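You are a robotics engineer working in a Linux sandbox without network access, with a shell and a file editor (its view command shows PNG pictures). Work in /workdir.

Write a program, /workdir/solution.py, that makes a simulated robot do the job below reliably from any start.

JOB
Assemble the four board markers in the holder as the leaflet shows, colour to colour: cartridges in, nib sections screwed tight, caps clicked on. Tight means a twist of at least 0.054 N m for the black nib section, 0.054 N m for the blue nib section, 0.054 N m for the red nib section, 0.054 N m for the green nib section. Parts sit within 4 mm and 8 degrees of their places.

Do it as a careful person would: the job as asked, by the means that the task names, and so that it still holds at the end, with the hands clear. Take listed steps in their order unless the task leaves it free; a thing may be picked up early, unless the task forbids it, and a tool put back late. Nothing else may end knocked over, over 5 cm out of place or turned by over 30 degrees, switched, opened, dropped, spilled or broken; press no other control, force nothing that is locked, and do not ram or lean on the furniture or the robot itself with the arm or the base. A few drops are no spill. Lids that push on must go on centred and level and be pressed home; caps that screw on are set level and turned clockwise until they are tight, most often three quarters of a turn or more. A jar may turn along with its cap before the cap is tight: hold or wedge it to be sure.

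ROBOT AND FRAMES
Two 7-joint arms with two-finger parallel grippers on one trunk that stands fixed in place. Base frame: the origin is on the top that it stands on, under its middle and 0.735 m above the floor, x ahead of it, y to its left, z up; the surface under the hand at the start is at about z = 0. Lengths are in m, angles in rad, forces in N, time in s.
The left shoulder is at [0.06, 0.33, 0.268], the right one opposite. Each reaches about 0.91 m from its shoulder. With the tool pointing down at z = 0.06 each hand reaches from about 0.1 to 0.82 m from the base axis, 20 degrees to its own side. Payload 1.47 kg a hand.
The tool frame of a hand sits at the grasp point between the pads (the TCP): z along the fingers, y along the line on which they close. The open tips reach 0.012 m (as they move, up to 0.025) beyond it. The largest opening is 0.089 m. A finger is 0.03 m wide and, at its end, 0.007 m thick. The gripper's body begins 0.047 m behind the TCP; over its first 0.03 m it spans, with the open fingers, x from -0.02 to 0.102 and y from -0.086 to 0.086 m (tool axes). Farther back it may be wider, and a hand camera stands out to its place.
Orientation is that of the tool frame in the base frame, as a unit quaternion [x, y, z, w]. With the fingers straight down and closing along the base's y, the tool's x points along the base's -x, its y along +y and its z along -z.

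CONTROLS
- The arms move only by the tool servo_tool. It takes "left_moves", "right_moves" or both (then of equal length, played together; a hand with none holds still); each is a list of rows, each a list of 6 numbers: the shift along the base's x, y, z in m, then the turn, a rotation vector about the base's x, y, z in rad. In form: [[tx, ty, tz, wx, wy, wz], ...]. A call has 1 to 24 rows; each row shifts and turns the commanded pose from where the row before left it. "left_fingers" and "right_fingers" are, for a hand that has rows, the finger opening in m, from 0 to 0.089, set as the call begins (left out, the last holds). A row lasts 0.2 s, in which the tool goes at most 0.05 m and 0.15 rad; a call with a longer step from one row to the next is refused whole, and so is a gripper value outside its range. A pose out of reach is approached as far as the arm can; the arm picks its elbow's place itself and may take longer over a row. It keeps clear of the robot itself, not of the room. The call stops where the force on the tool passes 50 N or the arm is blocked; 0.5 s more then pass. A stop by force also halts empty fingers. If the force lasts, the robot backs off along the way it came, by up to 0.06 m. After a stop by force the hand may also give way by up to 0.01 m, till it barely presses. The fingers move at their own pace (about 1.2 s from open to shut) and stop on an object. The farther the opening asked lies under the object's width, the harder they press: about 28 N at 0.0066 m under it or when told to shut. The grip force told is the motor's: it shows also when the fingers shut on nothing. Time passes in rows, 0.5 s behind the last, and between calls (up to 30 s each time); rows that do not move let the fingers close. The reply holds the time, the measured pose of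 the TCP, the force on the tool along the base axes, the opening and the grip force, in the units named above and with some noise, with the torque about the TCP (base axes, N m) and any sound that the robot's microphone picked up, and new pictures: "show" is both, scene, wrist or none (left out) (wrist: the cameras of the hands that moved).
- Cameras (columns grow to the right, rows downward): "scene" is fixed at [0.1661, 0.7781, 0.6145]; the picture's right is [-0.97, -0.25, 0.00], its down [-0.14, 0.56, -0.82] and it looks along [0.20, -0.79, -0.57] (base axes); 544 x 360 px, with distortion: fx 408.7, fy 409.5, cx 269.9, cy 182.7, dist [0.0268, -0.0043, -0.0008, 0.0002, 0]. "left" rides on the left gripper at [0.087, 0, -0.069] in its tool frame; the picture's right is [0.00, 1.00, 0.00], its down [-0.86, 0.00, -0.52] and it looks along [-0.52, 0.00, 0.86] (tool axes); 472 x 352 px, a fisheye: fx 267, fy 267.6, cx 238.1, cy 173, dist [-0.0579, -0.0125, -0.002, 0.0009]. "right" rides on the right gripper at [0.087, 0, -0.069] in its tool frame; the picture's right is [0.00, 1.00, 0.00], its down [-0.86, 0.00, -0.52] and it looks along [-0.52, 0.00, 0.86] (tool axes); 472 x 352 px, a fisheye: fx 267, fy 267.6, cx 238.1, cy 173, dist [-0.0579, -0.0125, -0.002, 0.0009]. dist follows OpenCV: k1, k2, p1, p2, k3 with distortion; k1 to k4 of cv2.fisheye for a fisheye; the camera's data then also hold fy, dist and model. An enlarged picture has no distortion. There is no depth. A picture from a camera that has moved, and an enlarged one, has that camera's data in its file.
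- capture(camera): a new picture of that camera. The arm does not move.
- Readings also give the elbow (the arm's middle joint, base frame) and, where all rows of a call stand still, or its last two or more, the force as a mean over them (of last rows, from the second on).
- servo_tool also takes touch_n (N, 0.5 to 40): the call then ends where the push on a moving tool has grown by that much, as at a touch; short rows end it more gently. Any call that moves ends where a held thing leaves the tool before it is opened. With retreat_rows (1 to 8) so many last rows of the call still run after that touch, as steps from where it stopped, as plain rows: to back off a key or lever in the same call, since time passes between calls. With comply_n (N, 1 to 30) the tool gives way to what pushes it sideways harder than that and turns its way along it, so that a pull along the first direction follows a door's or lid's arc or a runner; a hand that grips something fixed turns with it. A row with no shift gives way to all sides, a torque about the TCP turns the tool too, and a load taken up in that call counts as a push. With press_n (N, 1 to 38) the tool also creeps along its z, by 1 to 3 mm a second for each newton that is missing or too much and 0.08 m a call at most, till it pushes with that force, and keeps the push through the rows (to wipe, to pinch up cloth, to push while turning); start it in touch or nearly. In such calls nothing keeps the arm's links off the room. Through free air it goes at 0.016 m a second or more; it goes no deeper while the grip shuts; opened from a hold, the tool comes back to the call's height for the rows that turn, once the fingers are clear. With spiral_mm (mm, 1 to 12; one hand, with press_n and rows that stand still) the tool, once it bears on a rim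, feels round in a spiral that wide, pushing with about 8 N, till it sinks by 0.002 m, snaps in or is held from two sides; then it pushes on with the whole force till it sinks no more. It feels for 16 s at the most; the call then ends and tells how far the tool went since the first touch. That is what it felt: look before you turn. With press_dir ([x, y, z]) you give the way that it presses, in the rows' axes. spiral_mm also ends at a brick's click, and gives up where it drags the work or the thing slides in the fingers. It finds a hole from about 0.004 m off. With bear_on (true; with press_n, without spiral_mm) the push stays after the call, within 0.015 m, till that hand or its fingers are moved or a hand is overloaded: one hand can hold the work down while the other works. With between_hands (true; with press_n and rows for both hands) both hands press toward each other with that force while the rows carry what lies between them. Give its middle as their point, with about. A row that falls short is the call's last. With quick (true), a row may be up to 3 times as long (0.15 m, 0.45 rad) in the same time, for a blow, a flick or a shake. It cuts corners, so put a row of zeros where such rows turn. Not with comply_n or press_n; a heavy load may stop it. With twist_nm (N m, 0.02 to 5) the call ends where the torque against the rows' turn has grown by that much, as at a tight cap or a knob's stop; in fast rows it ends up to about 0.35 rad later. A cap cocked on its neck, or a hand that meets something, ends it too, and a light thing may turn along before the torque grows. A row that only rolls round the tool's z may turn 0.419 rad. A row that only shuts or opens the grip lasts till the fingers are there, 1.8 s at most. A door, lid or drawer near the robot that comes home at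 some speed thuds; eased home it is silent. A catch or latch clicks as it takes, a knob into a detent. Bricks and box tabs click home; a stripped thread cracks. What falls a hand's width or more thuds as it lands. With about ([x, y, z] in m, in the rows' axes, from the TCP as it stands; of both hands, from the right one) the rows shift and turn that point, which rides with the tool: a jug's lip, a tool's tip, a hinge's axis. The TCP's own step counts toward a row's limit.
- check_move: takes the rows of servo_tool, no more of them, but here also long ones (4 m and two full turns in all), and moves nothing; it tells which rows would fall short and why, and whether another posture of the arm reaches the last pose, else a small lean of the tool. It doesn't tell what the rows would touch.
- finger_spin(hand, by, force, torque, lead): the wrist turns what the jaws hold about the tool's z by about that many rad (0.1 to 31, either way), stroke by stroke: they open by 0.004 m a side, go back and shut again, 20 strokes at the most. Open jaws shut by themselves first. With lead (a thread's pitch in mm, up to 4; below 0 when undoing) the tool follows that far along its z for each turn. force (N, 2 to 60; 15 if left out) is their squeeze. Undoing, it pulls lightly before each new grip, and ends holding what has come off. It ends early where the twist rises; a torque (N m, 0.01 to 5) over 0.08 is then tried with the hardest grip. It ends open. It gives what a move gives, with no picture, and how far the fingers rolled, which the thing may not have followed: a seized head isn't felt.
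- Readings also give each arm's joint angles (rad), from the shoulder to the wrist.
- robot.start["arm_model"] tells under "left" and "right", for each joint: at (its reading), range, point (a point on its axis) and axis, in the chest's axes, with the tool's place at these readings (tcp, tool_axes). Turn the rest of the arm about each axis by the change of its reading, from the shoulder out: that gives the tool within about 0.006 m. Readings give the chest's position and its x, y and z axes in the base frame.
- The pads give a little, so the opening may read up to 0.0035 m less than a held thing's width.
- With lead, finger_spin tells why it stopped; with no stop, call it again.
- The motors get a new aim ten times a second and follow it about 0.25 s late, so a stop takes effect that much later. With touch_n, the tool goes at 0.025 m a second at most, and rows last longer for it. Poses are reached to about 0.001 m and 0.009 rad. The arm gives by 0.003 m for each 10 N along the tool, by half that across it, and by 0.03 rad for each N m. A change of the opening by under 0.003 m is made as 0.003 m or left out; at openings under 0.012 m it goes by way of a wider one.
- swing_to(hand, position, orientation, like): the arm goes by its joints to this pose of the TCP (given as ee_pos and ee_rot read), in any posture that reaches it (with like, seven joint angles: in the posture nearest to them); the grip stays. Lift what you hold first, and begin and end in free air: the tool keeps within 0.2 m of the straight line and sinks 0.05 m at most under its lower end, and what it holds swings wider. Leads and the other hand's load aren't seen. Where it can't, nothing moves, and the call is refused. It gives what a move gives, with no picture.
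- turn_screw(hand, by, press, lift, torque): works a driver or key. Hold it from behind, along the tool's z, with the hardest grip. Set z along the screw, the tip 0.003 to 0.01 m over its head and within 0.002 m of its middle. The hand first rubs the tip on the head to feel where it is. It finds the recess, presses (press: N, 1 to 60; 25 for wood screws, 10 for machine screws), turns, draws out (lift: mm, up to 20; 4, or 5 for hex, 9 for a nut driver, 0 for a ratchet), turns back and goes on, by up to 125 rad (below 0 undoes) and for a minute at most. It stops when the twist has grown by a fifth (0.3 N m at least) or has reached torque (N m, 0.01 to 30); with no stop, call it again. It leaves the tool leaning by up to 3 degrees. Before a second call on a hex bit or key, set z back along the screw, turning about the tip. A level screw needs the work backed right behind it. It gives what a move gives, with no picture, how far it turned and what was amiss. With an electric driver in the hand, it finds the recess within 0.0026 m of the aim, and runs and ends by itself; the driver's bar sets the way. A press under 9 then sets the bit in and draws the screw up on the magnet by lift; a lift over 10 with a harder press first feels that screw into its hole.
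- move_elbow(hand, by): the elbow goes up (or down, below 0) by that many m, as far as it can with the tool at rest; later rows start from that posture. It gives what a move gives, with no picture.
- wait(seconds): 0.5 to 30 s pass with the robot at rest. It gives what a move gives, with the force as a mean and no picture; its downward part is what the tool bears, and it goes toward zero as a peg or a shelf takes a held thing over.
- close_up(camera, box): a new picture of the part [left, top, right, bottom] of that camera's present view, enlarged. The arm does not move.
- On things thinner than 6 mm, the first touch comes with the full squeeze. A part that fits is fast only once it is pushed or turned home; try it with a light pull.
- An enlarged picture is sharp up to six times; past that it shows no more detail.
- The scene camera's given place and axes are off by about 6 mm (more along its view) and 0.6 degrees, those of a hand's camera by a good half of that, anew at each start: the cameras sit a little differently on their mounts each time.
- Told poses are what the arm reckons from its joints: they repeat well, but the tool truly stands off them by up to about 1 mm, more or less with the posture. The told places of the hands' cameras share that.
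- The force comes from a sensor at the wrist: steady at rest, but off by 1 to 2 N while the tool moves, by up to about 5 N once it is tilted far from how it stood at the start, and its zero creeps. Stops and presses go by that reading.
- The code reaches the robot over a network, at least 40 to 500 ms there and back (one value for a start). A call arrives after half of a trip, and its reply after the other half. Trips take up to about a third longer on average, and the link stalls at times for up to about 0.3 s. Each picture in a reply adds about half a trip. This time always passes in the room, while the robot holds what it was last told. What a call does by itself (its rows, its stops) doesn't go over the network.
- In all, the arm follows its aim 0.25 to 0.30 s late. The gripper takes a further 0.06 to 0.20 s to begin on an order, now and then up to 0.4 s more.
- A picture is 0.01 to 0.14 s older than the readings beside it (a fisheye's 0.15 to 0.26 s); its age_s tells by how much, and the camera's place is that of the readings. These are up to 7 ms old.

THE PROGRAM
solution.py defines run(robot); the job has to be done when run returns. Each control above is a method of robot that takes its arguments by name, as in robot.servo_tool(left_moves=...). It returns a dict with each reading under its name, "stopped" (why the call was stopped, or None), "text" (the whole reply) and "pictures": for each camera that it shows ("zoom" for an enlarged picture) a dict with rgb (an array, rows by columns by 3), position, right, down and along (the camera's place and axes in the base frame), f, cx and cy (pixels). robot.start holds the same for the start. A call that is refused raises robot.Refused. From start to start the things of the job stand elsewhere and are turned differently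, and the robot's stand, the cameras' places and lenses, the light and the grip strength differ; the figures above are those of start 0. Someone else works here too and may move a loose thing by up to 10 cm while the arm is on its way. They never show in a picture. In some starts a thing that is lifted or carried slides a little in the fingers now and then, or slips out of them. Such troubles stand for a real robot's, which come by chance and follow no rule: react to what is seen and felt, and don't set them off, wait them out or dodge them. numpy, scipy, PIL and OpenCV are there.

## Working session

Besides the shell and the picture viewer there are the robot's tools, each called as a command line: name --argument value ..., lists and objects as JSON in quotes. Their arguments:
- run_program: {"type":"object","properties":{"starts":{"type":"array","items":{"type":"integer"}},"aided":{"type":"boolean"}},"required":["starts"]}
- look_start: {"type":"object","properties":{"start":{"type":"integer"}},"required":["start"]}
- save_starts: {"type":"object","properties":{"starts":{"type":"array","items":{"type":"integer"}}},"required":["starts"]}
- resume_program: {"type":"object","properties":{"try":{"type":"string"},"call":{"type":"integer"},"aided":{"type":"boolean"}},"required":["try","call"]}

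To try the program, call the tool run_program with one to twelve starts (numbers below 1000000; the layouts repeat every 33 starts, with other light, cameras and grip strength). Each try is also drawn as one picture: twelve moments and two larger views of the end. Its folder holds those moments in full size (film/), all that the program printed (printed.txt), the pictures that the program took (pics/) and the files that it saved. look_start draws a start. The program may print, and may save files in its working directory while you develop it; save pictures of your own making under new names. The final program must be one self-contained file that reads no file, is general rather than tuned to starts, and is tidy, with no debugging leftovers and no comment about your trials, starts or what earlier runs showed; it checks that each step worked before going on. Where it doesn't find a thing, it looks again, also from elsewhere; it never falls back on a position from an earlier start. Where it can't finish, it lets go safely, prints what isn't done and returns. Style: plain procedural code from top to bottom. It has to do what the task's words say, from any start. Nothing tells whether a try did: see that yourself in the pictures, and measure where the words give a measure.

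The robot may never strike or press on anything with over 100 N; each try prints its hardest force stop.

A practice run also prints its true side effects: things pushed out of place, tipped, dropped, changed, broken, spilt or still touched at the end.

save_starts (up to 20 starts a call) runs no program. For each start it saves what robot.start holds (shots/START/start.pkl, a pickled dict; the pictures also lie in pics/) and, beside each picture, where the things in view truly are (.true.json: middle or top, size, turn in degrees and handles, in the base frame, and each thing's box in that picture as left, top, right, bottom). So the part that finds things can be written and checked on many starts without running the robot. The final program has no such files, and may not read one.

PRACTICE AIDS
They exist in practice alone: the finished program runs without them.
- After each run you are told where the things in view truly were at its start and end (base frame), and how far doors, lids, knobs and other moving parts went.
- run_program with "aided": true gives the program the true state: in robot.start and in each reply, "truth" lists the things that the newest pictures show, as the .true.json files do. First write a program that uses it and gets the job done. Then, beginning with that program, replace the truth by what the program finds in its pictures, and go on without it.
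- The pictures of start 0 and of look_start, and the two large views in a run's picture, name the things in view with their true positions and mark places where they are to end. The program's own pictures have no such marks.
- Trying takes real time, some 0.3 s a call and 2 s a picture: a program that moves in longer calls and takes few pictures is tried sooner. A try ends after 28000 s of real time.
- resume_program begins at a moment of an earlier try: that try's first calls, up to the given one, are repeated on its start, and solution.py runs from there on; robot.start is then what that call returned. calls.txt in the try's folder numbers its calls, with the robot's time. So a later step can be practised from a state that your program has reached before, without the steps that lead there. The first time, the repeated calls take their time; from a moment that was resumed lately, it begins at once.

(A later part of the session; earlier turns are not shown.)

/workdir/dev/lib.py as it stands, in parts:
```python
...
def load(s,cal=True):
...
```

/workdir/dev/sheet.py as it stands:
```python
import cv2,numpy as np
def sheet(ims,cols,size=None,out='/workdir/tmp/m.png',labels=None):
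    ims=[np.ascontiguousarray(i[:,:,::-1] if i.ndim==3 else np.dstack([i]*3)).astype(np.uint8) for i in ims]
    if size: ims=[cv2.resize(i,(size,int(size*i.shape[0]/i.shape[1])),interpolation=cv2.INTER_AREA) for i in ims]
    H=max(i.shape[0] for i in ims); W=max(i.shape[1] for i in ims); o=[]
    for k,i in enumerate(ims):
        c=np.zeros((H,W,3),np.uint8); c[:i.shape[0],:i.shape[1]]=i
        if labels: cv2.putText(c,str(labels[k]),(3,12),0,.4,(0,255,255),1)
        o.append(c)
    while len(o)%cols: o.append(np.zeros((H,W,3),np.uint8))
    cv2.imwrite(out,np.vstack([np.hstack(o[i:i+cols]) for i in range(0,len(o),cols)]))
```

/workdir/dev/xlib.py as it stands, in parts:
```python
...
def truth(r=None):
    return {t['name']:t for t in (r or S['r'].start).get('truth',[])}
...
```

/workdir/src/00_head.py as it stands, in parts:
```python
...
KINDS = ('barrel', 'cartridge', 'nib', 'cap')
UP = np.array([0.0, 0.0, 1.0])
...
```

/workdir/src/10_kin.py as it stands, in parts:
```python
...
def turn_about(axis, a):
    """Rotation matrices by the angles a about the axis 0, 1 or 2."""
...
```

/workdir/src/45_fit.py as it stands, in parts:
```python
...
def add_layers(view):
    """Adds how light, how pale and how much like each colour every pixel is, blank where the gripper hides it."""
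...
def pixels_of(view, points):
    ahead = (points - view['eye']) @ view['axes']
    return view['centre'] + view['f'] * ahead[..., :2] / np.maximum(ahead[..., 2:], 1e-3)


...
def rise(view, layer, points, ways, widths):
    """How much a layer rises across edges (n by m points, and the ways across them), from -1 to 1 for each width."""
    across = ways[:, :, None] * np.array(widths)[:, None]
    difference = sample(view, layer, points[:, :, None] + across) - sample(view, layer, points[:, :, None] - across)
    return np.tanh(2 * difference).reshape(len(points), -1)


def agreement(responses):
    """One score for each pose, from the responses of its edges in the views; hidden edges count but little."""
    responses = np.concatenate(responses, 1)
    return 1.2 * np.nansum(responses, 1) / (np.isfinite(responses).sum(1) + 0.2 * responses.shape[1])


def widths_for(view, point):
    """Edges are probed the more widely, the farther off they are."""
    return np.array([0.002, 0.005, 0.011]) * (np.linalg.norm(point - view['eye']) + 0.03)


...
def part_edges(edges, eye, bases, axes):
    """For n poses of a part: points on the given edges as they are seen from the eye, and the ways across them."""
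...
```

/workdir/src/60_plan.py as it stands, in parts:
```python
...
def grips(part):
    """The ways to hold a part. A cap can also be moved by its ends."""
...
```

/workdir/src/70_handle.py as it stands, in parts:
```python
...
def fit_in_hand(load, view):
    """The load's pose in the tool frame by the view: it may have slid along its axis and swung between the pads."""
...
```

```bash
cd /workdir; cat runs/032_start8/printed.txt | cut -c1-220; echo ------; cat runs/032_start11/printed.txt | cut -c1-220; ls runs/032_start8
```

```text
[13 19s] calibrate right True (-1.1 -0.2 1.0)
[24 35s] calibrate left True (-4.6 0.6 5.8)
[107 167s]  confirm green cap True 0.94->0.95 (327.3 -97.9 19.4) 
[120 185s]  confirm red cap True 0.93->0.96 (250.4 187.9 19.6) err(-0.6 -0.1 0.6) tilt90
[131 198s]  confirm blue cap True 0.92->0.93 (380.6 367.5 19.5) err(-0.4 -0.5 0.5) tilt90
[141 211s]  confirm red nib True 0.92->0.95 (297.4 249.1 16.7) err(0.4 0.1 -0.3) tilt98
[152 225s]  confirm green nib True 0.92->0.96 (302.5 102.4 17.5) err(-0.5 0.4 0.5) tilt98
[161 237s]  confirm black cap True 0.85->0.86 (212.5 -31.0 19.7) err(0.5 1.0 0.7) tilt90
[171 249s]  confirm blue nib True 0.73->0.96 (109.0 142.0 9.7) err(-0.0 0.0 0.7) tilt98
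[184 266s]  confirm black nib True 0.69->0.89 (165.8 42.3 9.2) err(-0.2 0.3 0.2) tilt98
[184 266s] stock True holder 0.9144196150971104 missing [] [0.66, 0.62, 0.56, 0.56, 0.56, 0.54, 0.53, 0.52, 0.95, 0.96, 0.93, 0.95, 0.96, 0.86, 0.96, 0.89]
[184 266s] == barrel black
[184 266s]  take left b-0 open+10 roll0.0 grip2.5 cost8.2
[190 280s]   see 0.60 moved (0.2 -0.0 -0.0) err(-0.2 0.2 -0.5) tilt0
[202 301s]  in hand 0.65 base (-3.5 -0.2 -0.7) turn -0.049 err(-0.9 0.4 0.6) tilt0
[202 301s]  target  (0.5 0.3 0.0)
[205 313s]     ! servo_tool stopped in row 4 (left hand): it sank and bears again, or is held from two sides; the commanded pose is now th the left tool went since the first touch: [-0.0037, 0.0009, -0.0253]
[205 313s]  lower_in (-3.7 0.1 0.4)
[207 316s] == barrel blue
[207 316s]  take left b-0 open+16 roll0.0 grip2.5 cost8.0
[213 327s]   see 0.66 moved (0.5 -0.6 0.0) err(-0.2 -0.0 -0.5) tilt0
[226 349s]  in hand 0.56 base (-3.6 -0.3 -0.2) turn -0.043 err(-1.0 0.6 0.0) tilt0
[226 349s]  target  (0.2 0.1 0.0)
[231 360s]     ! servo_tool stopped in row 4 (left hand): it sank and bears again, or is held from two sides; the commanded pose is now th the left tool went since the first touch: [-0.0014, 0.001, -0.0256]
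[231 360s]  lower_in (-2.5 0.6 -0.2)
[233 363s] == barrel red
[233 363s]  take left b-0 open+16 roll0.0 grip2.5 cost8.1
[239 375s]   see 0.68 moved (0.7 -0.0 -0.0) err(0.1 0.2 -0.5) tilt0
[250 396s]  in hand 0.55 base (-5.3 -0.2 -1.6) turn -0.076 err(-2.0 0.4 1.0) tilt0
[250 396s]  target  (0.1 0.3 0.0)
[253 410s]     ! servo_tool stopped in row 4 (left hand): it sank and bears again, or is held from two sides; the commanded pose is now th the left tool went since the first touch: [0.0017, -0.0006, -0.0254]
[253 410s]  lower_in (1.5 0.2 0.9)
[255 414s] == barrel green
[255 414s]  take left b-0 open+16 roll0.0 grip2.5 cost8.0
[261 425s]   see 0.70 moved (0.7 -0.3 0.0) err(-0.1 0.2 -0.5) tilt0
[274 448s]  in hand 0.51 base (-6.4 -0.4 -2.2) turn -0.095 err(-1.4 -0.6 1.8) tilt0
[274 448s]  target  (0.7 0.2 0.0)
[277 460s]     ! servo_tool stopped in row 4 (left hand): it sank and bears again, or is held from two sides; the commanded pose is now th the left tool went since the first touch: [-0.0023, -0.0016, -0.0255]
[277 460s]  lower_in (-3.2 -2.9 1.5)
[279 463s] == cartridge black
[279 463s]  take left b-0 open+16 roll0.0 grip3.5 cost10.1
[285 475s]   see 0.58 moved (0.1 -0.4 0.0) err(-0.1 -0.2 -0.5) tilt0
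[298 496s]  in hand 0.52 base (-8.8 -0.2 0.0) turn -0.092 err(-2.8 -3.4 0.0) tilt0
[298 496s]  target 0.36 err(-0.3 0.5 -0.3) tilt0 (0.5 0.5 0.0)
[301 516s]     ! servo_tool  the left tool went since the first touch: [0.0046, -0.0023, -0.0007]
[301 516s]  LOWER_IN FAILED (5.3 -2.6 87.3)
[308 526s]  in hand 0.57 base (2.3 -0.7 -1.3) turn 0.017 err(0.1 -3.9 -0.1) tilt7
[308 526s]  target 0.19 err(0.1 3.5 -0.8) tilt0 None
[309 527s]  LOOK_FOR_HOLDER (392.0 135.1 40.4)
[322 542s]  holder True (391.7 134.9 41.9)
[327 550s]  in hand 0.57 base (0.6 0.3 -0.3) turn 0.002 err(-0.2 -3.6 0.6) tilt6
[327 550s]  target 0.18 err(-0.0 1.1 1.3) tilt0 None
[332 573s]     ! servo_tool  the left tool went since the first touch: [0.0053, 0.0, -0.001]
[332 573s]  LOWER_IN FAILED (6.0 0.5 87.0)
[333 574s]  LOOK_FOR_HOLDER (391.7 134.9 41.9)
[345 587s]  holder True (391.7 135.1 42.4)
[350 596s]  in hand 0.61 base (2.8 0.0 -0.9) turn 0.023 err(-0.4 -4.8 1.3) tilt9
[350 596s]  target 0.20 err(0.0 4.2 1.0) tilt0 None
[355 614s]     ! servo_tool stopped in row 4 (left hand): it sank and bears again, or is held from two sides; the commanded pose is now th the left tool went since the first touch: [-0.0003, 0.0057, -0.0143]
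[355 614s]  lower_in (-0.2 11.4 -1.8)
[357 617s] == cartridge blue
[357 617s]  take left b-0 open+16 roll0.0 grip3.5 cost10.3
[363 629s]   see 0.49 moved (0.4 -0.3 -0.0) err(-0.1 -0.2 -0.5) tilt0
[376 649s]  in hand 0.61 base (-19.7 -0.4 -1.5) turn -0.199 err(-6.9 -7.0 0.1) tilt0
[376 649s]  target 0.34 err(0.5 0.3 1.7) tilt0 (0.7 0.2 0.0)
[383 658s]  in hand 0.60 base (-0.5 0.2 -0.6) turn -0.007 err(-5.3 -8.2 -0.9) tilt11
[383 658s]  target 0.04 err(-2.0 -0.8 2.3) tilt0 None
[384 660s]  LOOK_FOR_HOLDER (391.7 135.1 42.4)
[397 674s]  holder True (391.9 134.7 41.7)
[402 682s]  in hand 0.59 base (-1.6 0.1 -0.6) turn -0.018 err(-5.0 -9.2 -1.1) tilt12
[402 682s]  target 0.04 err(-1.9 -1.6 1.7) tilt0 None
[406 710s]     ! servo_tool  the left tool went since the first touch: [-0.0024, -0.005, -0.0102]
[408 718s]     ! servo_tool stopped in row 4 (left hand): it sank and bears again, or is held from two sides; the commanded pose is now th the left tool went since the first touch: [-0.003, 0.0067, -0.0071]
[408 718s]  lower_in (-6.2 1.5 1.2)
[410 721s] == cartridge red
[410 721s]  take left b-0 open+16 roll0.0 grip3.5 cost10.0
[416 733s]   see 0.71 moved (0.2 -0.8 -0.0) err(-0.0 -0.5 -0.5) tilt0
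[428 751s]  in hand 0.63 base (-15.1 -0.5 -0.1) turn -0.158 err(-1.7 -6.7 -0.2) tilt0
[428 751s]  target 0.19 err(-0.6 1.2 1.1) tilt0 None
[429 753s]  LOOK_FOR_HOLDER (391.9 134.7 41.7)
[518 864s]  holder True (392.1 134.7 41.2)
[522 871s]  in hand 0.58 base (-1.7 0.4 -0.5) turn -0.020 err(4.0 7.4 -1.2) tilt9
[522 871s]  target 0.07 err(-3.8 -0.9 -0.1) tilt0 None
[526 894s]     ! servo_tool stopped in row 4 (left hand): it sank and bears again, or is held from two sides; the commanded pose is now th the left tool went since the first touch: [0.0051, -0.0008, -0.0063]
[528 905s]     ! servo_tool stopped in row 4 (left hand): it sank and bears again, or is held from two sides; the commanded pose is now th the left tool went since the first touch: [-0.0049, -0.0005, -0.006]
[530 914s]     ! servo_tool stopped in row 4 (left hand): it sank and bears again, or is held from two sides; the commanded pose is now th the left tool went since the first touch: [-0.0034, -0.0021, -0.006]
[530 914s]  lower_in (-3.2 -5.2 -1.5)
[532 917s] == cartridge green
[532 917s]  take left b-0 open+16 roll0.0 grip3.5 cost10.3
[537 928s]   see 0.52 moved (1.2 0.0 -0.0) err(0.6 0.2 -0.5) tilt0
[550 949s]  in hand 0.24 base (0.0 0.0 0.0) turn 0.000 err(-1.4 4.5 -1.5) tilt0
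[550 949s]  target 0.12 err(-0.5 -1.1 0.5) tilt0 None
[551 950s]  LOOK_FOR_HOLDER (392.1 134.7 41.2)
[632 1052s]  holder True (392.6 134.6 40.3)
[637 1063s]  in hand 0.21 base (0.0 0.0 0.0) turn 0.000 err(-1.1 5.2 -1.0) tilt0
[637 1063s]  target 0.11 err(-0.5 -0.3 -0.1) tilt0 None
[642 1078s]  lower_in (-0.2 -0.2 -0.8)
[644 1080s] == nib black
[644 1080s]  take left b-60 open+16 roll0.0 grip3.0 cost10.9
[653 1096s]   see 0.90 moved (0.6 -0.2 0.0) err(0.3 0.1 -2.4) tilt98
[671 1125s]  in hand 0.64 base (-0.2 -0.7 0.3) turn 0.022 err(-1.6 -3.1 1.0) tilt1
[671 1125s]  target 0.31 err(-1.3 0.9 2.3) tilt3 (-1.4 -0.8 0.0)
[675 1146s]     ! servo_tool  the left tool went since the first touch: [0.002, -0.0067, -0.0052]
[677 1165s]     ! servo_tool  the left tool went since the first touch: [-0.0003, 0.0036, -0.0047]
[677 1165s]  lower_in (-0.7 -3.5 2.8)
[696 1186s]   top 0.09 (-2.0 4.5 -0.6) [ 0.032 -0.031] err(49.5 -29.7 110.7) tilt99 rolls [-2.4  1.7] left
[697 1187s]   LOOK_FOR_HOLDER (392.6 134.6 40.3)
[776 1287s]   holder True (392.3 134.6 41.4)
[790 1306s]   top 0.09 (-1.6 4.2 -1.3) [ 0.021 -0.028] err(49.4 -29.9 111.1) tilt99 rolls [-2.4  1.7] left
[791 1307s]  screw gone
[791 1307s]  LOOK_FOR nib black
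[810 1332s]   confirm black nib True 0.82->0.86 (338.7 243.1 17.8) err(-0.3 0.1 0.8) tilt99
[810 1332s]  take left b-105 open+6 roll-0.0 grip3.5 cost5.9
[815 1346s]   see 0.78 moved (-0.4 -1.3 -0.0) err(-0.7 -1.3 -2.4) tilt99
[823 1359s]  LAY_DOWN
[826 1362s]    REFUSED swing_to it found no way there; nothing moved
[828 1363s]    REFUSED swing_to it found no way there; nothing moved
[829 1363s]    REFUSED swing_to it found no way there; nothing moved
[839 1384s]  LOOK_FOR nib black
[865 1419s]   confirm black nib True 0.78->0.80 (386.4 295.3 16.1) err(0.4 -0.7 -0.9) tilt98
[865 1419s]  take left b75 open+16 roll-0.0 grip3.4 cost11.6
[872 1434s]   see 0.79 moved (-2.5 0.5 0.0) err(-2.1 -0.2 -2.4) tilt98
[888 1460s]  in hand 0.74 base (-0.5 -0.1 -0.6) turn -0.019 err(-0.8 -1.6 -2.2) tilt1
[888 1460s]  target 0.58 err(-0.3 0.6 0.8) tilt0 (0.1 0.1 0.0)
[892 1467s]  lower_in (-0.5 -0.6 -3.1)
[910 1489s]   top 0.87 (0.2 -0.4 -1.3) [ 0.004 -0.002] err(-0.2 0.1 0.1) tilt0 rolls [-1.6  2.5] left
[982 1611s]   stroke 32 stopped
[994 1627s]   stroke 32 stopped
[1004 1639s]   top 0.87 (0.9 -0.7 -7.1) [0.001 0.004] err(-0.5 -0.1 0.3) tilt0 rolls [-1.6  2.5] left
[1005 1641s]  screw done
[1005 1641s] == nib blue
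[1005 1641s]  take left b-45 open+16 roll0.0 grip2.9 cost11.1
[1014 1658s]   see 0.93 moved (-0.4 0.4 0.0) err(-0.4 0.4 -2.4) tilt98
[1031 1682s]  in hand 0.67 base (-0.2 0.4 -0.4) turn -0.012 err(0.9 2.8 -0.3) tilt1
[1031 1682s]  target 0.35 err(-0.6 -1.0 0.2) tilt0 (0.4 -0.7 0.0)
[1034 1688s]  lower_in (0.5 0.5 0.7)
[1035 1689s]    ! servo_tool  heard: thud
[1049 1705s]   top 0.02 (0.3 0.6 0.6) [ 0.016 -0.01 ] err(9.0 33.9 81.0) tilt98 rolls [-1.8  2.3] left
[1050 1706s]   LOOK_FOR_HOLDER (392.3 134.6 41.4)
[1129 1811s]   holder True (392.6 134.7 41.0)
[1141 1829s]   top 0.01 (-3.1 -0.4 -0.2) [0.024 0.009] err(6.2 33.5 79.8) tilt98 rolls [-2.5  1.6] left
[1142 1830s]  screw gone
[1142 1830s]  LOOK_FOR nib blue
[1309 2058s]  NOT FOUND
[1309 2058s] FAILED nib blue
Not done: blue nib, red nib, green nib, black cap, blue cap, red cap, green cap
[1313 2065s] real 1313
------
[14 22s] calibrate right True (-0.4 -0.7 0.1)
[26 42s] calibrate left True (1.0 -1.1 -1.6)
[119 207s]  confirm green cap True 0.94->0.94 (439.7 -41.1 19.3) 
[133 231s]  confirm blue cap True 0.94->0.95 (355.3 312.8 19.1) err(-0.7 -0.2 0.1) tilt90
[142 243s]  confirm red cap True 0.93->0.96 (356.7 373.6 18.7) err(-0.3 -0.4 -0.3) tilt90
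[156 268s]  confirm red nib True 0.90->0.96 (162.5 109.1 9.1) err(-0.5 0.1 0.1) tilt99
[167 283s]  confirm black nib True 0.82->0.84 (244.6 302.5 16.6) err(-0.4 0.5 -0.4) tilt98
[180 303s]  confirm green nib True 0.81->0.88 (155.4 202.2 9.6) err(0.4 0.2 0.6) tilt98
[191 318s]  confirm blue nib True 0.80->0.96 (174.1 -3.4 8.7) err(0.1 0.6 -0.3) tilt98
[204 339s]  confirm black cap True 0.78->0.81 (262.2 174.4 18.9) err(0.2 0.4 -0.1) tilt90
[204 339s] stock True holder 0.8987135967021328 missing [] [0.64, 0.57, 0.57, 0.54, 0.53, 0.51, 0.5, 0.49, 0.94, 0.95, 0.96, 0.96, 0.84, 0.88, 0.96, 0.81]
[204 339s] == barrel black
[204 339s]  take left b-0 open+16 roll0.0 grip2.5 cost8.3
[210 352s]   see 0.53 moved (-0.2 -0.2 -0.0) err(-0.1 0.1 -0.5) tilt0
[221 374s]  in hand 0.64 base (-3.7 0.5 -1.1) turn -0.057 err(0.6 0.9 0.8) tilt0
[221 374s]  target  (-0.2 -0.2 0.0)
[226 390s]     ! servo_tool stopped in row 4 (left hand): it sank and bears again, or is held from two sides; the commanded pose is now th the left tool went since the first touch: [0.002, 0.0019, -0.0253]
[226 390s]  lower_in (2.5 2.2 1.3)
[228 393s] == barrel blue
[228 393s]  take left b-0 open+16 roll0.0 grip2.5 cost8.1
[234 407s]   see 0.58 moved (-0.1 -0.3 -0.0) err(-0.0 -0.2 -0.5) tilt0
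[245 430s]  in hand 0.66 base (-1.1 0.0 -0.1) turn -0.011 err(0.0 0.5 0.1) tilt0
[245 430s]  target  (-0.0 -0.3 0.0)
[248 454s]     ! servo_tool  the left tool went since the first touch: [0.0012, -0.0006, -0.0006]
[248 454s]  lower_in (1.6 0.6 -0.7)
[250 458s] == barrel red
[250 458s]  take left b-0 open+16 roll0.0 grip2.5 cost8.0
[256 472s]   see 0.63 moved (-0.6 -0.8 -0.0) err(-0.5 -0.4 -0.5) tilt0
[269 498s]  in hand 0.60 base (-5.1 0.2 -1.1) turn -0.072 err(1.2 0.8 0.5) tilt0
[269 498s]  target  (-0.1 -0.2 0.0)
[272 519s]     ! servo_tool  the left tool went since the first touch: [-0.0057, 0.0049, 0.0003]
[272 519s]  LOWER_IN FAILED (-5.4 3.9 26.6)
[279 534s]  in hand 0.62 base (2.4 0.3 -0.1) turn 0.045 err(1.2 1.9 0.4) tilt6
[279 534s]  target  (0.0 -0.4 0.0)
[282 548s]     ! servo_tool stopped in row 4 (left hand): it sank and bears again, or is held from two sides; the commanded pose is now th the left tool went since the first touch: [0.0027, 0.0022, -0.0254]
[282 548s]  lower_in (3.0 3.4 1.0)
[284 552s] == barrel green
[284 552s]  take left b-0 open+16 roll0.0 grip2.5 cost8.1
[290 566s]   see 0.60 moved (-0.1 -0.4 -0.0) err(-0.0 -0.2 -0.5) tilt0
[301 589s]  in hand 0.54 base (-1.9 -0.2 0.9) turn -0.012 err(1.5 1.3 -0.6) tilt0
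[301 589s]  target  (-0.0 -0.8 0.0)
[306 602s]     ! servo_tool stopped in row 4 (left hand): it sank and bears again, or is held from two sides; the commanded pose is now th the left tool went since the first touch: [0.0008, 0.0019, -0.0258]
[306 602s]  lower_in (1.4 2.3 -1.1)
[308 606s] == cartridge black
[308 606s]  take left b-0 open+16 roll0.0 grip3.5 cost10.1
[314 619s]   see 0.57 moved (0.4 -0.2 0.0) err(0.1 0.0 -0.5) tilt0
[327 641s]  in hand 0.46 base (-11.2 -0.5 -0.3) turn -0.114 err(3.7 4.2 -0.2) tilt0
[327 641s]  target 0.34 err(-0.1 0.5 -0.5) tilt0 (0.1 -0.7 0.0)
[330 661s]     ! servo_tool  the left tool went since the first touch: [0.0027, -0.0035, -0.0643]
[332 677s]     ! servo_tool stopped in row 4 (left hand): it sank and bears again, or is held from two sides; the commanded pose is now th the left tool went since the first touch: [-0.0023, 0.0041, -0.0086]
[334 685s]     ! servo_tool stopped in row 4 (left hand): it sank and bears again, or is held from two sides; the commanded pose is now th the left tool went since the first touch: [-0.0017, -0.0037, -0.0113]
[334 685s]  lower_in (-2.2 -9.8 -1.0)
[336 689s] == cartridge blue
[336 689s]  take left b-0 open+16 roll0.0 grip3.5 cost10.2
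[342 702s]   see 0.50 moved (-0.0 -0.3 0.0) err(0.2 -0.2 -0.5) tilt0
[353 722s]  in hand 0.35 base (-3.9 -0.6 -0.2) turn -0.037 err(1.2 0.9 -0.1) tilt0
[353 722s]  target 0.28 err(-0.7 0.2 -0.8) tilt0 None
[354 724s]  LOOK_FOR_HOLDER (367.0 125.1 40.1)
[363 735s]  holder True (367.0 124.8 42.3)
[368 744s]  in hand 0.42 base (-7.7 -0.2 -0.1) turn -0.080 err(3.4 4.6 -0.9) tilt2
[368 744s]  target 0.22 err(-0.7 -0.4 1.4) tilt0 None
[371 772s]     ! servo_tool  the left tool went since the first touch: [-0.002, 0.0041, -0.0638]
[373 791s]     ! servo_tool  the left tool went since the first touch: [-0.0026, -0.0033, -0.007]
[375 801s]     ! servo_tool stopped in row 4 (left hand): it sank and bears again, or is held from two sides; the commanded pose is now th the left tool went since the first touch: [-0.0007, 0.0031, -0.012]
[375 801s]  lower_in (-12.1 2.1 -3.0)
[377 805s] == cartridge red
[377 805s]  take left b-0 open+16 roll0.0 grip3.5 cost10.0
[383 818s]   see 0.60 moved (0.1 0.2 0.0) err(0.2 0.4 -0.5) tilt0
[396 839s]  in hand 0.30 base (-5.5 0.1 0.4) turn -0.053 err(2.4 1.3 -0.6) tilt0
[396 839s]  target 0.26 err(-1.1 0.2 1.4) tilt0 None
[397 841s]  LOOK_FOR_HOLDER (367.0 124.8 42.3)
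[406 853s]  holder True (367.4 124.5 42.5)
[410 860s]  in hand 0.59 base (-14.6 0.0 -1.9) turn -0.148 err(3.2 9.8 1.1) tilt3
[410 860s]  target 0.17 err(-0.0 -0.3 1.7) tilt0 None
[414 891s]     ! servo_tool  the left tool went since the first touch: [0.0007, 0.0052, -0.0125]
[416 910s]     ! servo_tool  the left tool went since the first touch: [0.0009, -0.0128, -0.0057]
[416 910s]  lower_in (-0.5 -9.4 -2.2)
[418 914s] == cartridge green
[418 914s]  take left b-0 open+16 roll0.0 grip3.5 cost10.1
[423 926s]   see 0.51 moved (0.1 0.3 0.0) err(0.2 0.4 -0.5) tilt0
[436 947s]  in hand 0.29 base (0.0 0.0 0.0) turn 0.000 err(3.2 2.0 -0.7) tilt0
[436 947s]  target 0.23 err(-1.1 -1.0 1.7) tilt0 None
[437 949s]  LOOK_FOR_HOLDER (367.4 124.5 42.5)
[446 960s]  holder True (367.6 125.2 42.1)
[450 968s]  in hand 0.20 base (0.0 0.0 0.0) turn 0.000 err(0.2 -0.7 2.0) tilt0
[450 968s]  target 0.10 err(-0.5 -1.5 1.3) tilt0 None
[454 983s]  lower_in (0.2 -0.0 -1.3)
[456 986s] == nib black
[456 986s]  take left b-120 open+16 roll-0.0 grip2.8 cost5.2
[462 1003s]   see 0.70 moved (-2.6 -1.9 0.0) err(-3.0 -1.4 -2.4) tilt98
[469 1017s]  LAY_DOWN
[473 1022s]    REFUSED swing_to it found no way there; nothing moved
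[483 1043s]  LOOK_FOR nib black
[508 1080s]   confirm black nib True 0.71->0.77 (243.7 65.5 18.6) err(0.7 0.5 -0.4) tilt87
[508 1080s]  take left b-60 open+16 roll-0.0 grip2.8 cost10.1
[516 1099s]   see 0.80 moved (-0.7 -0.1 -0.0) err(0.0 0.4 -0.4) tilt87
[534 1131s]  in hand 0.78 base (-0.7 -0.1 -0.3) turn 0.048 err(-1.3 -0.6 -0.0) tilt1
[534 1131s]  target 0.33 err(0.5 0.4 1.1) tilt0 (0.3 -0.0 0.0)
[536 1137s]  lower_in (0.3 0.4 -1.3)
[549 1155s]   top 0.89 (-0.3 -0.4 -1.9) [-0.005 -0.006] err(0.1 -0.3 0.1) tilt0 rolls [-2.5  1.6] left
[620 1290s]   stroke 32 stopped
[632 1308s]   stroke 32 stopped
[641 1321s]   top 0.88 (0.6 -0.7 -7.7) [0.002 0.002] err(0.0 0.5 0.3) tilt0 rolls [-2.5  1.6] left
[642 1323s]  screw done
[642 1323s] == nib blue
[642 1323s]  take left b-60 open+16 roll0.0 grip2.8 cost10.1
[652 1343s]   see 0.94 moved (-0.5 -0.0 0.0) err(-0.5 0.5 -0.3) tilt98
[669 1372s]  in hand 0.66 base (-0.4 0.4 -0.3) turn 0.007 err(-0.9 -0.1 0.8) tilt3
[669 1372s]  target 0.41 err(0.8 0.7 1.3) tilt0 (0.3 -0.6 0.0)
[671 1378s]  lower_in (0.1 -0.3 -1.0)
[686 1398s]   top 0.85 (-0.5 -0.6 -2.2) [0.002 0.001] err(0.1 -0.4 -0.1) tilt0 rolls [-1.8  2.3] left
[753 1524s]   stroke 32 free
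[768 1554s]   stroke 32 free
[781 1578s]   stroke 32 stopped
[795 1598s]   stroke 32 stopped
[806 1614s]   top 0.86 (1.0 -0.6 -7.8) [-0.002 -0.001] err(0.5 0.6 0.2) tilt0 rolls [-1.8  2.3] left
[807 1615s]  screw done
[807 1615s] == nib red
[807 1615s]  take left b-60 open+16 roll0.0 grip3.0 cost11.1
[817 1636s]   see 0.95 moved (0.2 -0.1 -0.0) err(-0.2 0.1 -2.4) tilt99
[835 1667s]  in hand 0.54 base (-1.3 -0.6 -0.1) turn 0.051 err(0.6 4.2 1.9) tilt1
[835 1667s]  target 0.09 err(5.2 1.9 3.2) tilt0 None
[836 1669s]  LOOK_FOR_HOLDER (367.6 125.2 42.1)
[848 1685s]  holder True (368.1 124.5 42.4)
[855 1699s]  in hand 0.56 base (-0.0 -0.3 0.0) turn 0.004 err(0.9 4.6 1.8) tilt3
[855 1699s]  target 0.11 err(5.8 0.6 2.2) tilt0 None
[857 1704s]  lower_in (0.2 -0.0 1.3)
[873 1725s]   top 0.00 (0.3 0.1 -0.2) [0.001 0.001] err(-29.6 20.6 81.2) tilt98 rolls [-1.9  2.2] left
[874 1727s]   LOOK_FOR_HOLDER (368.1 124.5 42.4)
[884 1741s]   holder True (367.8 125.0 42.5)
[897 1760s]   top 0.00 (0.4 0.1 -0.4) [0.003 0.002] err(-29.7 21.2 81.1) tilt98 rolls [-1.9  2.2] left
[898 1762s]  screw gone
[898 1762s]  LOOK_FOR nib red
[919 1792s]   confirm red nib True 0.53->0.45 (269.6 38.9 12.6) err(-128.4 -40.1 -36.4) tilt98
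[919 1792s]  take left b-60 open+16 roll-0.0 grip3.0 cost10.8
[925 1806s]   see 0.40 moved (0.0 -1.3 -0.0) err(-128.4 -41.4 -34.4) tilt98
[933 1820s]  TAKE gone
[934 1822s]  LOOK_FOR nib red
[957 1857s]   confirm red nib True 0.51->0.45 (270.9 37.6 13.2) err(-127.1 -41.4 -35.8) tilt98
[957 1857s]  take left b-60 open+16 roll-0.0 grip3.0 cost11.1
[964 1873s]   see 0.41 moved (0.2 0.1 -0.0) err(-126.9 -41.2 -34.4) tilt98
[970 1884s]  TAKE gone
[971 1886s]  LOOK_FOR nib red
[995 1925s]   confirm red nib True 0.52->0.46 (263.6 69.2 13.4) err(-134.4 -9.8 -35.6) tilt98
[995 1925s]  take left b-45 open+16 roll0.0 grip2.9 cost10.6
[1003 1941s]   see 0.39 moved (-0.3 3.0 0.0) err(-134.7 -6.8 -34.4) tilt98
[1011 1955s]  TAKE gone
[1012 1957s]  LOOK_FOR nib red
[1037 1993s]   confirm red nib True 0.52->0.45 (266.4 38.2 12.8) err(-131.6 -40.8 -36.2) tilt98
[1037 1993s]  take left b-60 open+16 roll0.0 grip3.0 cost10.6
[1043 2008s]   see 0.42 moved (-0.8 -1.1 0.0) err(-132.3 -41.9 -34.4) tilt98
[1049 2018s]  TAKE gone
[1050 2021s]  LOOK_FOR nib red
[1074 2059s]   confirm red nib True 0.52->0.45 (264.6 70.0 14.2) err(-133.4 -9.0 -34.8) tilt98
[1074 2059s]  take left b-45 open+16 roll-0.0 grip2.9 cost10.5
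[1082 2076s]   see 0.41 moved (-0.0 2.5 -0.0) err(-133.4 -6.5 -34.4) tilt98
[1088 2087s]  TAKE gone
[1089 2090s]  LOOK_FOR nib red
[1115 2129s]   confirm red nib False 0.51->0.44 (262.5 68.2 16.5) err(-135.5 -10.8 -32.5) tilt98
[1125 2143s]   confirm red nib True 0.50->0.46 (262.0 36.9 13.3) err(-136.0 -42.1 -35.7) tilt98
[1125 2143s]  take left b-60 open+16 roll-0.0 grip3.0 cost10.7
[1132 2160s]   see 0.41 moved (-0.4 -0.9 0.0) err(-136.5 -43.0 -34.4) tilt98
[1138 2171s]  TAKE gone
[1139 2174s]  LOOK_FOR nib red
[1162 2209s]   confirm red nib True 0.52->0.46 (264.5 36.8 12.7) err(-133.5 -42.2 -36.3) tilt98
[1162 2209s]  take left b-60 open+16 roll-0.0 grip3.0 cost11.1
[1170 2229s]   see 0.41 moved (0.1 -0.3 0.0) err(-133.4 -42.6 -34.4) tilt98
[1176 2239s]  TAKE gone
[1177 2242s]  LOOK_FOR nib red
[1200 2277s]   confirm red nib False 0.52->0.44 (263.7 36.2 11.1) err(-134.3 -42.8 -37.9) tilt98
[1212 2297s]   confirm red nib False 0.49->0.43 (259.1 72.7 13.7) err(-138.9 -6.3 -35.3) tilt98
[1222 2313s]   confirm red nib False 0.35->0.17 (401.4 81.1 33.3) err(3.4 2.1 -15.7) tilt98
[1303 2444s]   confirm red nib False 0.56->0.44 (256.1 68.3 14.4) err(-141.9 -10.7 -34.6) tilt98
[1314 2460s]   confirm red nib False 0.54->0.44 (263.2 36.6 12.7) err(-134.8 -42.4 -36.3) tilt98
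[1423 2633s]   confirm red nib True 0.56->0.45 (266.2 37.5 14.1) err(-131.8 -41.5 -34.9) tilt98
[1423 2633s]  take left b-75 open+16 roll-0.0 grip3.1 cost11.0
[1428 2646s]   see 0.39 moved (0.8 -0.4 -0.0) err(-131.0 -42.0 -34.4) tilt98
[1436 2658s]  TAKE gone
[1437 2661s]  LOOK_FOR nib red
[1460 2694s]   confirm red nib True 0.53->0.46 (252.7 65.9 12.7) err(-145.3 -13.1 -36.3) tilt98
[1460 2694s] FAILED nib red
Not done: red nib, green nib, black cap, blue cap, red cap, green cap
[1464 2702s] real 1602
calls.txt
film
film.png
kept.pkl
log.txt
pics
printed.txt
sheet0.jpg
sheet1.jpg
solution.py
states.pkl
```

```bash
cd /workdir; cat dev/lib.py; cat tmp/k1.py; cat tmp/p1.py; python3 - <<'E'
import pickle
K=pickle.load(open('runs/032_start8/kept.pkl','rb'))
print(len(K)); n,tag,fit,views,truth=K[1]; print(n,tag,fit,{k:getattr(v,'shape',v) for k,v in views[0].items()}); print(list(truth.items())[:3])
E
```

```text
import glob,pickle,json,time,sys,os
for _f in sorted(glob.glob('/workdir/src/*.py')): exec(compile(open(_f).read(),_f,'exec'))
np.set_printoptions(precision=4,suppress=True,linewidth=180)
exec(open('/workdir/dev/sheet.py').read())
def datasets(new=False):
    out={}
    for f in sorted(glob.glob('/workdir/runs/028_start*/data.pkl')+glob.glob('/workdir/runs/03[01]_start*/data.pkl')):
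        if new and '/031' not in f: continue
        out[int(f.split('start')[1].split('/')[0])]=f
    return dict(sorted(out.items()))
world['chance']=np.random.default_rng(0)
def load(s,cal=True):
    d=pickle.load(open(datasets()[s],'rb'))
    allv=d['views']+[v for vs in d.get('near',{}).values() for v in vs]
    for v in allv+d['fingers']:
        v['told']=(v['eye'],v['axes']); v['eye']=v['p']+v['R']@CAMERA_PLACE; v['axes']=v['R']@CAMERA_AXES; v['masked']=False
    d['off']={}
    for h in HANDS:
        d['off'][h],d['q'+h]=camera_offset([add_layers(v) for v in d['fingers'] if v['hand']==h])
    for v in allv:
        v['eye']=v['eye']+v['R']@d['off'][v['hand']]*cal; v['masked']=True; add_layers(v)
    d['all']=allv
    return d
TN={'barrel':'barrel','cartridge':'ink cartridge','nib':'nib section','cap':'marker cap'}
NAMES=[(k,c) for k in KINDS for c in COLOURS]
def tname(n): return n[1]+' '+TN[n[0]]
def draw(v,part,half=.035,size=150):
    m=part['base']+part['axis']*SHAPES[part['kind']]['spot']; u=pixels_of(v,m); k=size/2/(half*v['f']/((m-v['eye'])@v['axes'])[2])
    M=np.array([[k,0,size/2-k*u[0]],[0,k,size/2-k*u[1]]]); im=cv2.warpAffine(v['rgb'],M,(size,size),flags=cv2.INTER_CUBIC)
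    im=((im/255.)**.75*255).astype('uint8')
    P,W=part_edges(SHAPES[part['kind']]['coloured']+SHAPES[part['kind']]['white'],v['eye'],part['base'][None],part['axis'][None])
    for a in pixels_of(v,P[0])@M[:,:2].T+M[:,2]: cv2.circle(im,tuple(a.round().astype(int).tolist()),1 if size>200 else 0,(255,255,0),-1)
    cv2.circle(im,tuple((pixels_of(v,part['base'])@M[:,:2].T+M[:,2]).round().astype(int).tolist()),2,(255,0,255),-1)
    return im

def calibrated(s):
    d=load(s); h=find_holder(d['views'])
    for hand in HANDS:
        vs=[v for v in showing(d['all'],h['top']) if v['hand']==hand]
        if len(vs)>2:
            T=camera_turn(h,vs); d['turn']=Rotation.from_matrix(T).as_rotvec()
            for v in d['all']:
                if v['hand']==hand:
                    W=v['R']@T@v['R'].T; v['eye']=v['p']+W@(v['eye']-v['p']); v['axes']=W@v['axes']
    d['holder']=fit_holder(h,showing(d['all'],h['top']),(.001,.001,.001,.005))
    return d
def cached(s):
    d=pickle.load(open(f'/tmp/cal{s}.pkl','rb')); d['all']=d['views']+[v for vs in d['near'].values() for v in vs]
    for v in d['all']: add_layers(v)
    return d
exec(open('/workdir/dev/lib.py').read())
ims=[]
for run in sys.argv[1:]:
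  K=pickle.load(open(f'/workdir/runs/{run}/kept.pkl','rb')); seen=set()
  for n,tag,part,views,T in K:
    if tag=='hand' and part['kind'] in KINDS[:2] and (part['kind'],part['colour']) not in seen:
        seen.add((part['kind'],part['colour'])); v=add_layers(views[0]); R=v['R']
        nom=[l for l in grips(dict(part,axis=UP)) if abs(l['axis'][0])<.01][0]; q=in_base_frame(nom,v['p'],R)
        u=pixels_of(v,q['base']); size=200; k=4
        M=np.array([[k,0,size/2-k*u[0]],[0,k,size/2-k*u[1]]]); im=cv2.warpAffine(v['rgb'],M,(size,size),flags=cv2.INTER_CUBIC)
        lay=cv2.warpAffine((np.nan_to_num(v[part['colour']]).clip(0,1)*255).astype('uint8'),M,(size,size))[...,None].repeat(3,2)
        P,_=part_edges(SHAPES[part['kind']]['lower'],v['eye'],q['base'][None],q['axis'][None])
        for a in pixels_of(v,P[0])@M[:,:2].T+M[:,2]: cv2.circle(lay,tuple(a.round().astype(int).tolist()),2,(255,0,0),-1); cv2.circle(im,tuple(a.round().astype(int).tolist()),1,(255,255,0),-1)
        ims.append(np.vstack([im,lay]))
print(v['rgb'].shape,v['f'])
cv2.imwrite('/workdir/tmp/m.png',np.vstack([np.hstack(ims[i:i+8]) for i in range(0,len(ims),8)])[:,:,::-1])
exec(open('/workdir/dev/lib.py').read())
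def setup(s):
    h,b,L,parts=pickle.load(open(f'/workdir/tmp/found{s}.pkl','rb'))
    world.update(holder=h,board=b,leaflet=L,parts=parts,held=dict(left=None,right=None),reading={'left_joint angles':[0,-.5,0,1.8,0,1.5,0],'right_joint angles':PARKED['right']})
    for n,p in parts.items():
        if abs(p['axis'][2])<.7:
            ends=np.array([p['base'],p['base']+p['axis']*.038]); on=(np.abs((ends-b[0])@b[1])[:,:2]<BOARD_HALF[:2]).all(1)
            if on[0]!=on[1]: continue
            dip=SHAPES[n[0]]['dip']; a=unit(p['axis']*[1,1,0])*np.cos(dip)-UP*np.sin(dip)
            p['axis']=a; p['base']=p['base']*[1,1,0]+UP*(on[0]*BOARD_TOP+radius_of(n[0])*np.cos(dip))
        else: p['axis']=UP*np.sign(p['axis'][2])
def say(P):
    l=P['load']; return f"{P['hand'][0]}{np.degrees(np.arctan2(l['axis'][0],-l['axis'][2])):.0f}{'E' if l['axis'][1] else ''}/{(P['opening']-l['width'])*1e3:.0f}{'R' if abs(P['R'][2,1])>.15 else ''}:{l['cost']:.1f}:{P['cost']:.0f}"
if __name__=='__main__':
  for s in map(int,sys.argv[1:]):
    setup(s); t0=time.time(); line=''
    for n in NAMES:
        part=world['parts'].get(n)
        if n[0] in KINDS[2:]:
            P=plan_move(ways_to_take(part,True),seat_pose(n))
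            if P: line+=' '+say(P)
            else:
                T=ways_to_take(part,False); line+=f' [{n[1]}-{n[0]} {say(T[0]) if T else "NONE"}]'
        world['parts'][n]=seat_pose(n)
    print(s,f'{time.time()-t0:.0f}s',line,flush=True)
54
202 hand {'kind': 'barrel', 'base': array([0.38547189, 0.21034345, 0.06313808]), 'axis': array([5.54876132e-02, 2.55146566e-04, 9.98459343e-01]), 'width': 0.0196, 'cost': np.float64(2.5), 'fits': True, 'colour': 'black', 'match': np.float64(0.6519719299126265)} {'rgb': (472, 472, 3), 'f': 437.6, 'centre': (2,), 'eye': (3,), 'axes': (3, 3), 'hand': 'left', 'p': (3,), 'R': (3, 3), 'masked': True, 'opening': ()}
[('marker holder', {'name': 'marker holder', 'centre': [0.392, 0.135, 0.024], 'size': [0.21, 0.064, 0.032], 'yaw': -88.0, 'tilt': 0, 'foot_top_z': [0.008, 0.04]}), ('black barrel', {'name': 'black barrel', 'centre': [0.389, 0.21, 0.109], 'size': [0.02, 0.02, 0.093], 'yaw': -75.0, 'tilt': 0, 'foot_top_z': [0.062, 0.156]}), ('black ink cartridge', {'name': 'black ink cartridge', 'centre': [0.487, 0.015, 0.06], 'size': [0.012, 0.012, 0.103], 'yaw': -90.0, 'tilt': 0, 'foot_top_z': [0.008, 0.111]})]
```

```bash
cd /workdir; cat > tmp/k2.py <<'E'
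exec(open('/workdir/dev/lib.py').read())
ims=[]
for run in sys.argv[1:]:
  K=pickle.load(open(f'/workdir/runs/{run}/kept.pkl','rb')); seen=set()
  for n,tag,part,views,T in K:
    if tag=='hand' and (part['kind'],part['colour']) not in seen and (part['kind']=='nib' or part['colour'] in ('black','green')):
        seen.add((part['kind'],part['colour'])); ims.append(cv2.resize(((views[0]['rgb']/255.)**.8*255).astype('uint8'),(330,330),interpolation=cv2.INTER_AREA))
ims+=[ims[0]*0]*(-len(ims)%5)
cv2.imwrite('/workdir/tmp/m.png',np.vstack([np.hstack(ims[i:i+5]) for i in range(0,len(ims),5)])[:,:,::-1])
E
export OMP_NUM_THREADS=1 OPENBLAS_NUM_THREADS=1; python3 tmp/k2.py 032_start8 032_start11
```

```text
(no output)
```

View /workdir/tmp/m.png

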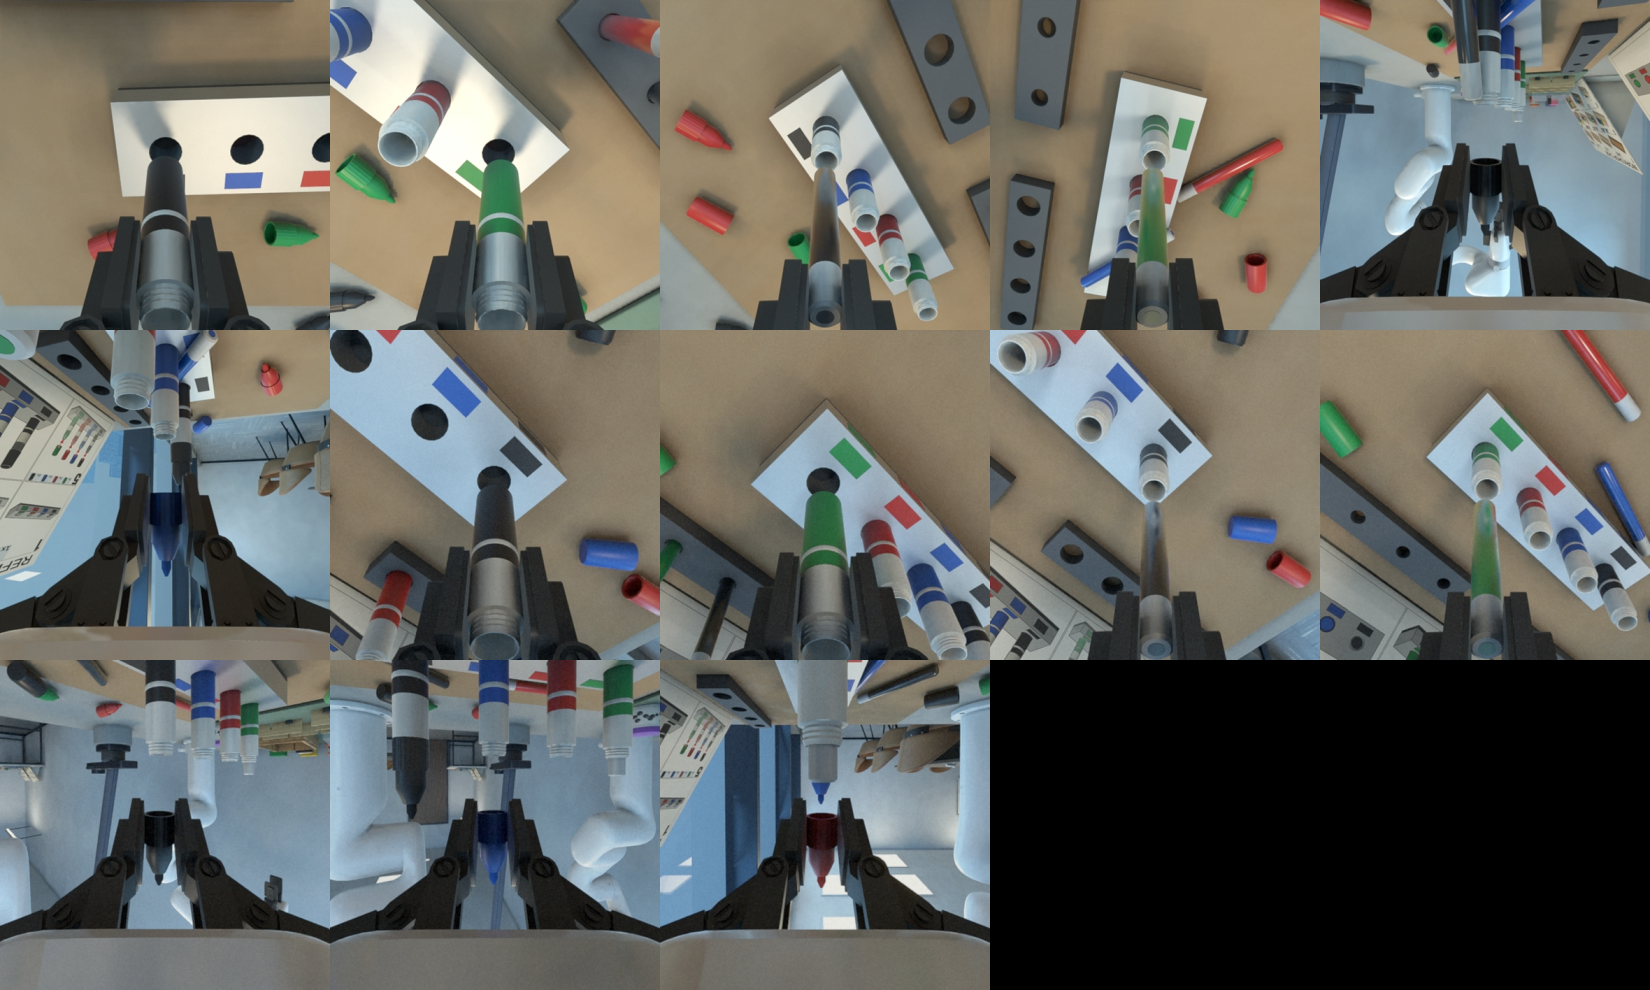

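```bash
cd /workdir; cat > tmp/k3.py <<'E'
exec(open('/workdir/dev/lib.py').read())
D=[]
for run in ('032_start8','032_start11'):
  K=pickle.load(open(f'/workdir/runs/{run}/kept.pkl','rb')); seen=set()
  for n,tag,part,views,T in K:
    if tag=='hand' and part['kind'] in KINDS[:2] and (part['kind'],part['colour']) not in seen:
        seen.add((part['kind'],part['colour'])); v=add_layers(views[0])
        v['log']=np.where(np.isnan(v['pale'])[...,None],np.nan,np.log(cv2.GaussianBlur(v['rgb'].astype(np.float32),(0,0),.7)+8)).astype(np.float32)
        nom=[l for l in grips(dict(part,axis=UP)) if abs(l['axis'][0])<.01][0]
        D.append((nom,v))
def contrast(view,points,ways,widths):
    across=ways[:,:,None]*np.array(widths)[:,None]
    def s(P):
        w=pixels_of(view,P).astype(np.float32).reshape(len(P),-1,2); return cv2.remap(view['log'],w,None,cv2.INTER_LINEAR,borderValue=(np.nan,)*3)
    return np.tanh(G*np.linalg.norm(s(points[:,:,None]+across)-s(points[:,:,None]-across),axis=2))
HELD={'barrel':dict(coloured=[('band',.060,.0096)],white=[('head',.093,.0084),('dot',.0925,.0064)],out=[('side',.002,.044,.0098,.0098,6),('foot',0,.0098),('foot',0,.0098)]),
      'cartridge':dict(coloured=[('band',.081,.0058)],white=[],out=[('side',.002,.075,.0058,.0058,6),('foot',0,.0058),('foot',0,.0058),('head',.103,.0058)])}
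def part_match(part,views,bases,axes,coarse=False):
    v=views[0]; sh=HELD[part['kind']]; W=widths_for(v,bases[0])
    r=[rise(v,l,*part_edges(e,v['eye'],bases,axes),W) for l,e in ((part['colour'],sh['coloured']),('pale',sh['white'])) if e]
    return agreement(r+[contrast(v,*part_edges(sh['out'],v['eye'],bases,axes),W*WS)])
for G,WS in ((1,.5),(2,.5),(1,1),(2,.3)):
  print('G',G,WS)
  for kind in KINDS[:2]:
    out=[];far=[]
    for nom,v in D:
        if nom['kind']!=kind: continue
        l=fit_in_hand(nom,v); out.append(f"{(l['base']-nom['base'])[0]*1e3:.1f}/{(l['base']-nom['base'])[2]*1e3:.1f}")
        for dz,tilt in ((.004,0),(0,.06),(-.003,-.06)):
            T=turn_about(1,tilt); piv=np.array([0,0,.015]); g=dict(nom,base=piv+T@(nom['base']-piv)+[0,0,dz],axis=T@nom['axis'])
            far.append(f"{(fit_in_hand(g,v)['base']-nom['base'])[0]*1e3:.0f}")
    print(' ',kind,*out,'|',*far)
E
export OMP_NUM_THREADS=1 OPENBLAS_NUM_THREADS=1; time python3 tmp/k3.py
```

```text
G 1 0.5
  barrel 0.1/-1.7 -0.3/-1.3 -0.3/-0.5 -1.1/1.0 -0.7/0.2 -0.2/0.0 -1.2/0.2 -0.8/-0.3 | -1 0 0 -0 -0 -0 -1 -1 -1 -1 -1 -1 -1 -1 -1 -0 -0 -0 -1 -1 -1 -1 -1 -1
  cartridge -0.5/0.3 -0.5/-0.2 11.5/-3.3 -0.5/-0.1 -0.7/-0.4 -0.4/-1.5 1.6/-0.7 -0.1/0.5 | 10 10 -1 -0 11 -0 -0 11 -0 10 10 -1 -1 12 -8 -1 12 -1 2 13 1 -0 13 -0
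G 2 0.5
  barrel 0.1/-1.6 -0.2/-1.3 -1.1/0.9 -1.1/0.9 -0.7/0.2 -0.2/-0.0 -1.2/0.2 -0.6/-0.4 | 0 0 0 -0 -0 -0 -0 -0 -1 -1 -1 -1 -1 -1 -1 -0 -0 -0 -1 -1 -1 -1 -1 -1
  cartridge -0.3/0.1 -0.2/-0.5 -0.1/0.1 -0.5/-0.1 -0.7/-0.4 -0.5/-1.4 13.1/-3.0 -0.1/0.5 | -0 10 -1 -0 11 -0 -0 12 -0 -0 10 -1 -1 12 -1 -0 12 -1 2 13 2 -0 13 -0
G 1 1
  barrel 0.0/-1.7 -0.1/-1.5 -0.2/-0.7 -1.1/0.9 -0.8/0.1 -0.2/0.0 -1.3/0.2 -1.0/-0.3 | -0 0 -0 -0 -0 -0 -1 -0 -1 -1 -1 -1 -1 -1 -3 -0 -0 -0 -1 -1 -1 -1 -1 -1
  cartridge 9.6/-2.2 10.9/-3.1 -0.2/0.2 10.0/-2.5 -0.7/-0.5 -0.4/-1.4 1.5/-0.6 -0.2/0.5 | 10 10 -1 11 11 -1 -0 12 -0 10 10 -1 -1 12 -16 -0 13 -1 1 13 1 -0 13 -0
G 2 0.3
  barrel -0.9/0.2 -0.1/-1.6 -0.3/-0.6 -1.1/1.0 -0.7/0.2 -0.2/0.0 -1.2/0.3 -0.7/-0.2 | -1 0 -1 -0 -0 -0 -1 -0 -1 -1 -1 -1 -1 -1 -1 -0 -0 -0 -1 -1 -1 -1 -1 -1
  cartridge -0.3/0.2 -0.1/-0.6 -0.1/0.1 -0.5/-0.0 -0.6/-0.4 -0.5/-1.5 1.7/-1.1 -0.0/0.5 | -0 9 -0 -0 11 -0 -0 11 -0 -1 -0 -1 -1 12 -1 -1 12 -1 2 13 2 0 0 -0
real	0m17.521s
user	0m17.350s
sys	0m0.136s
```

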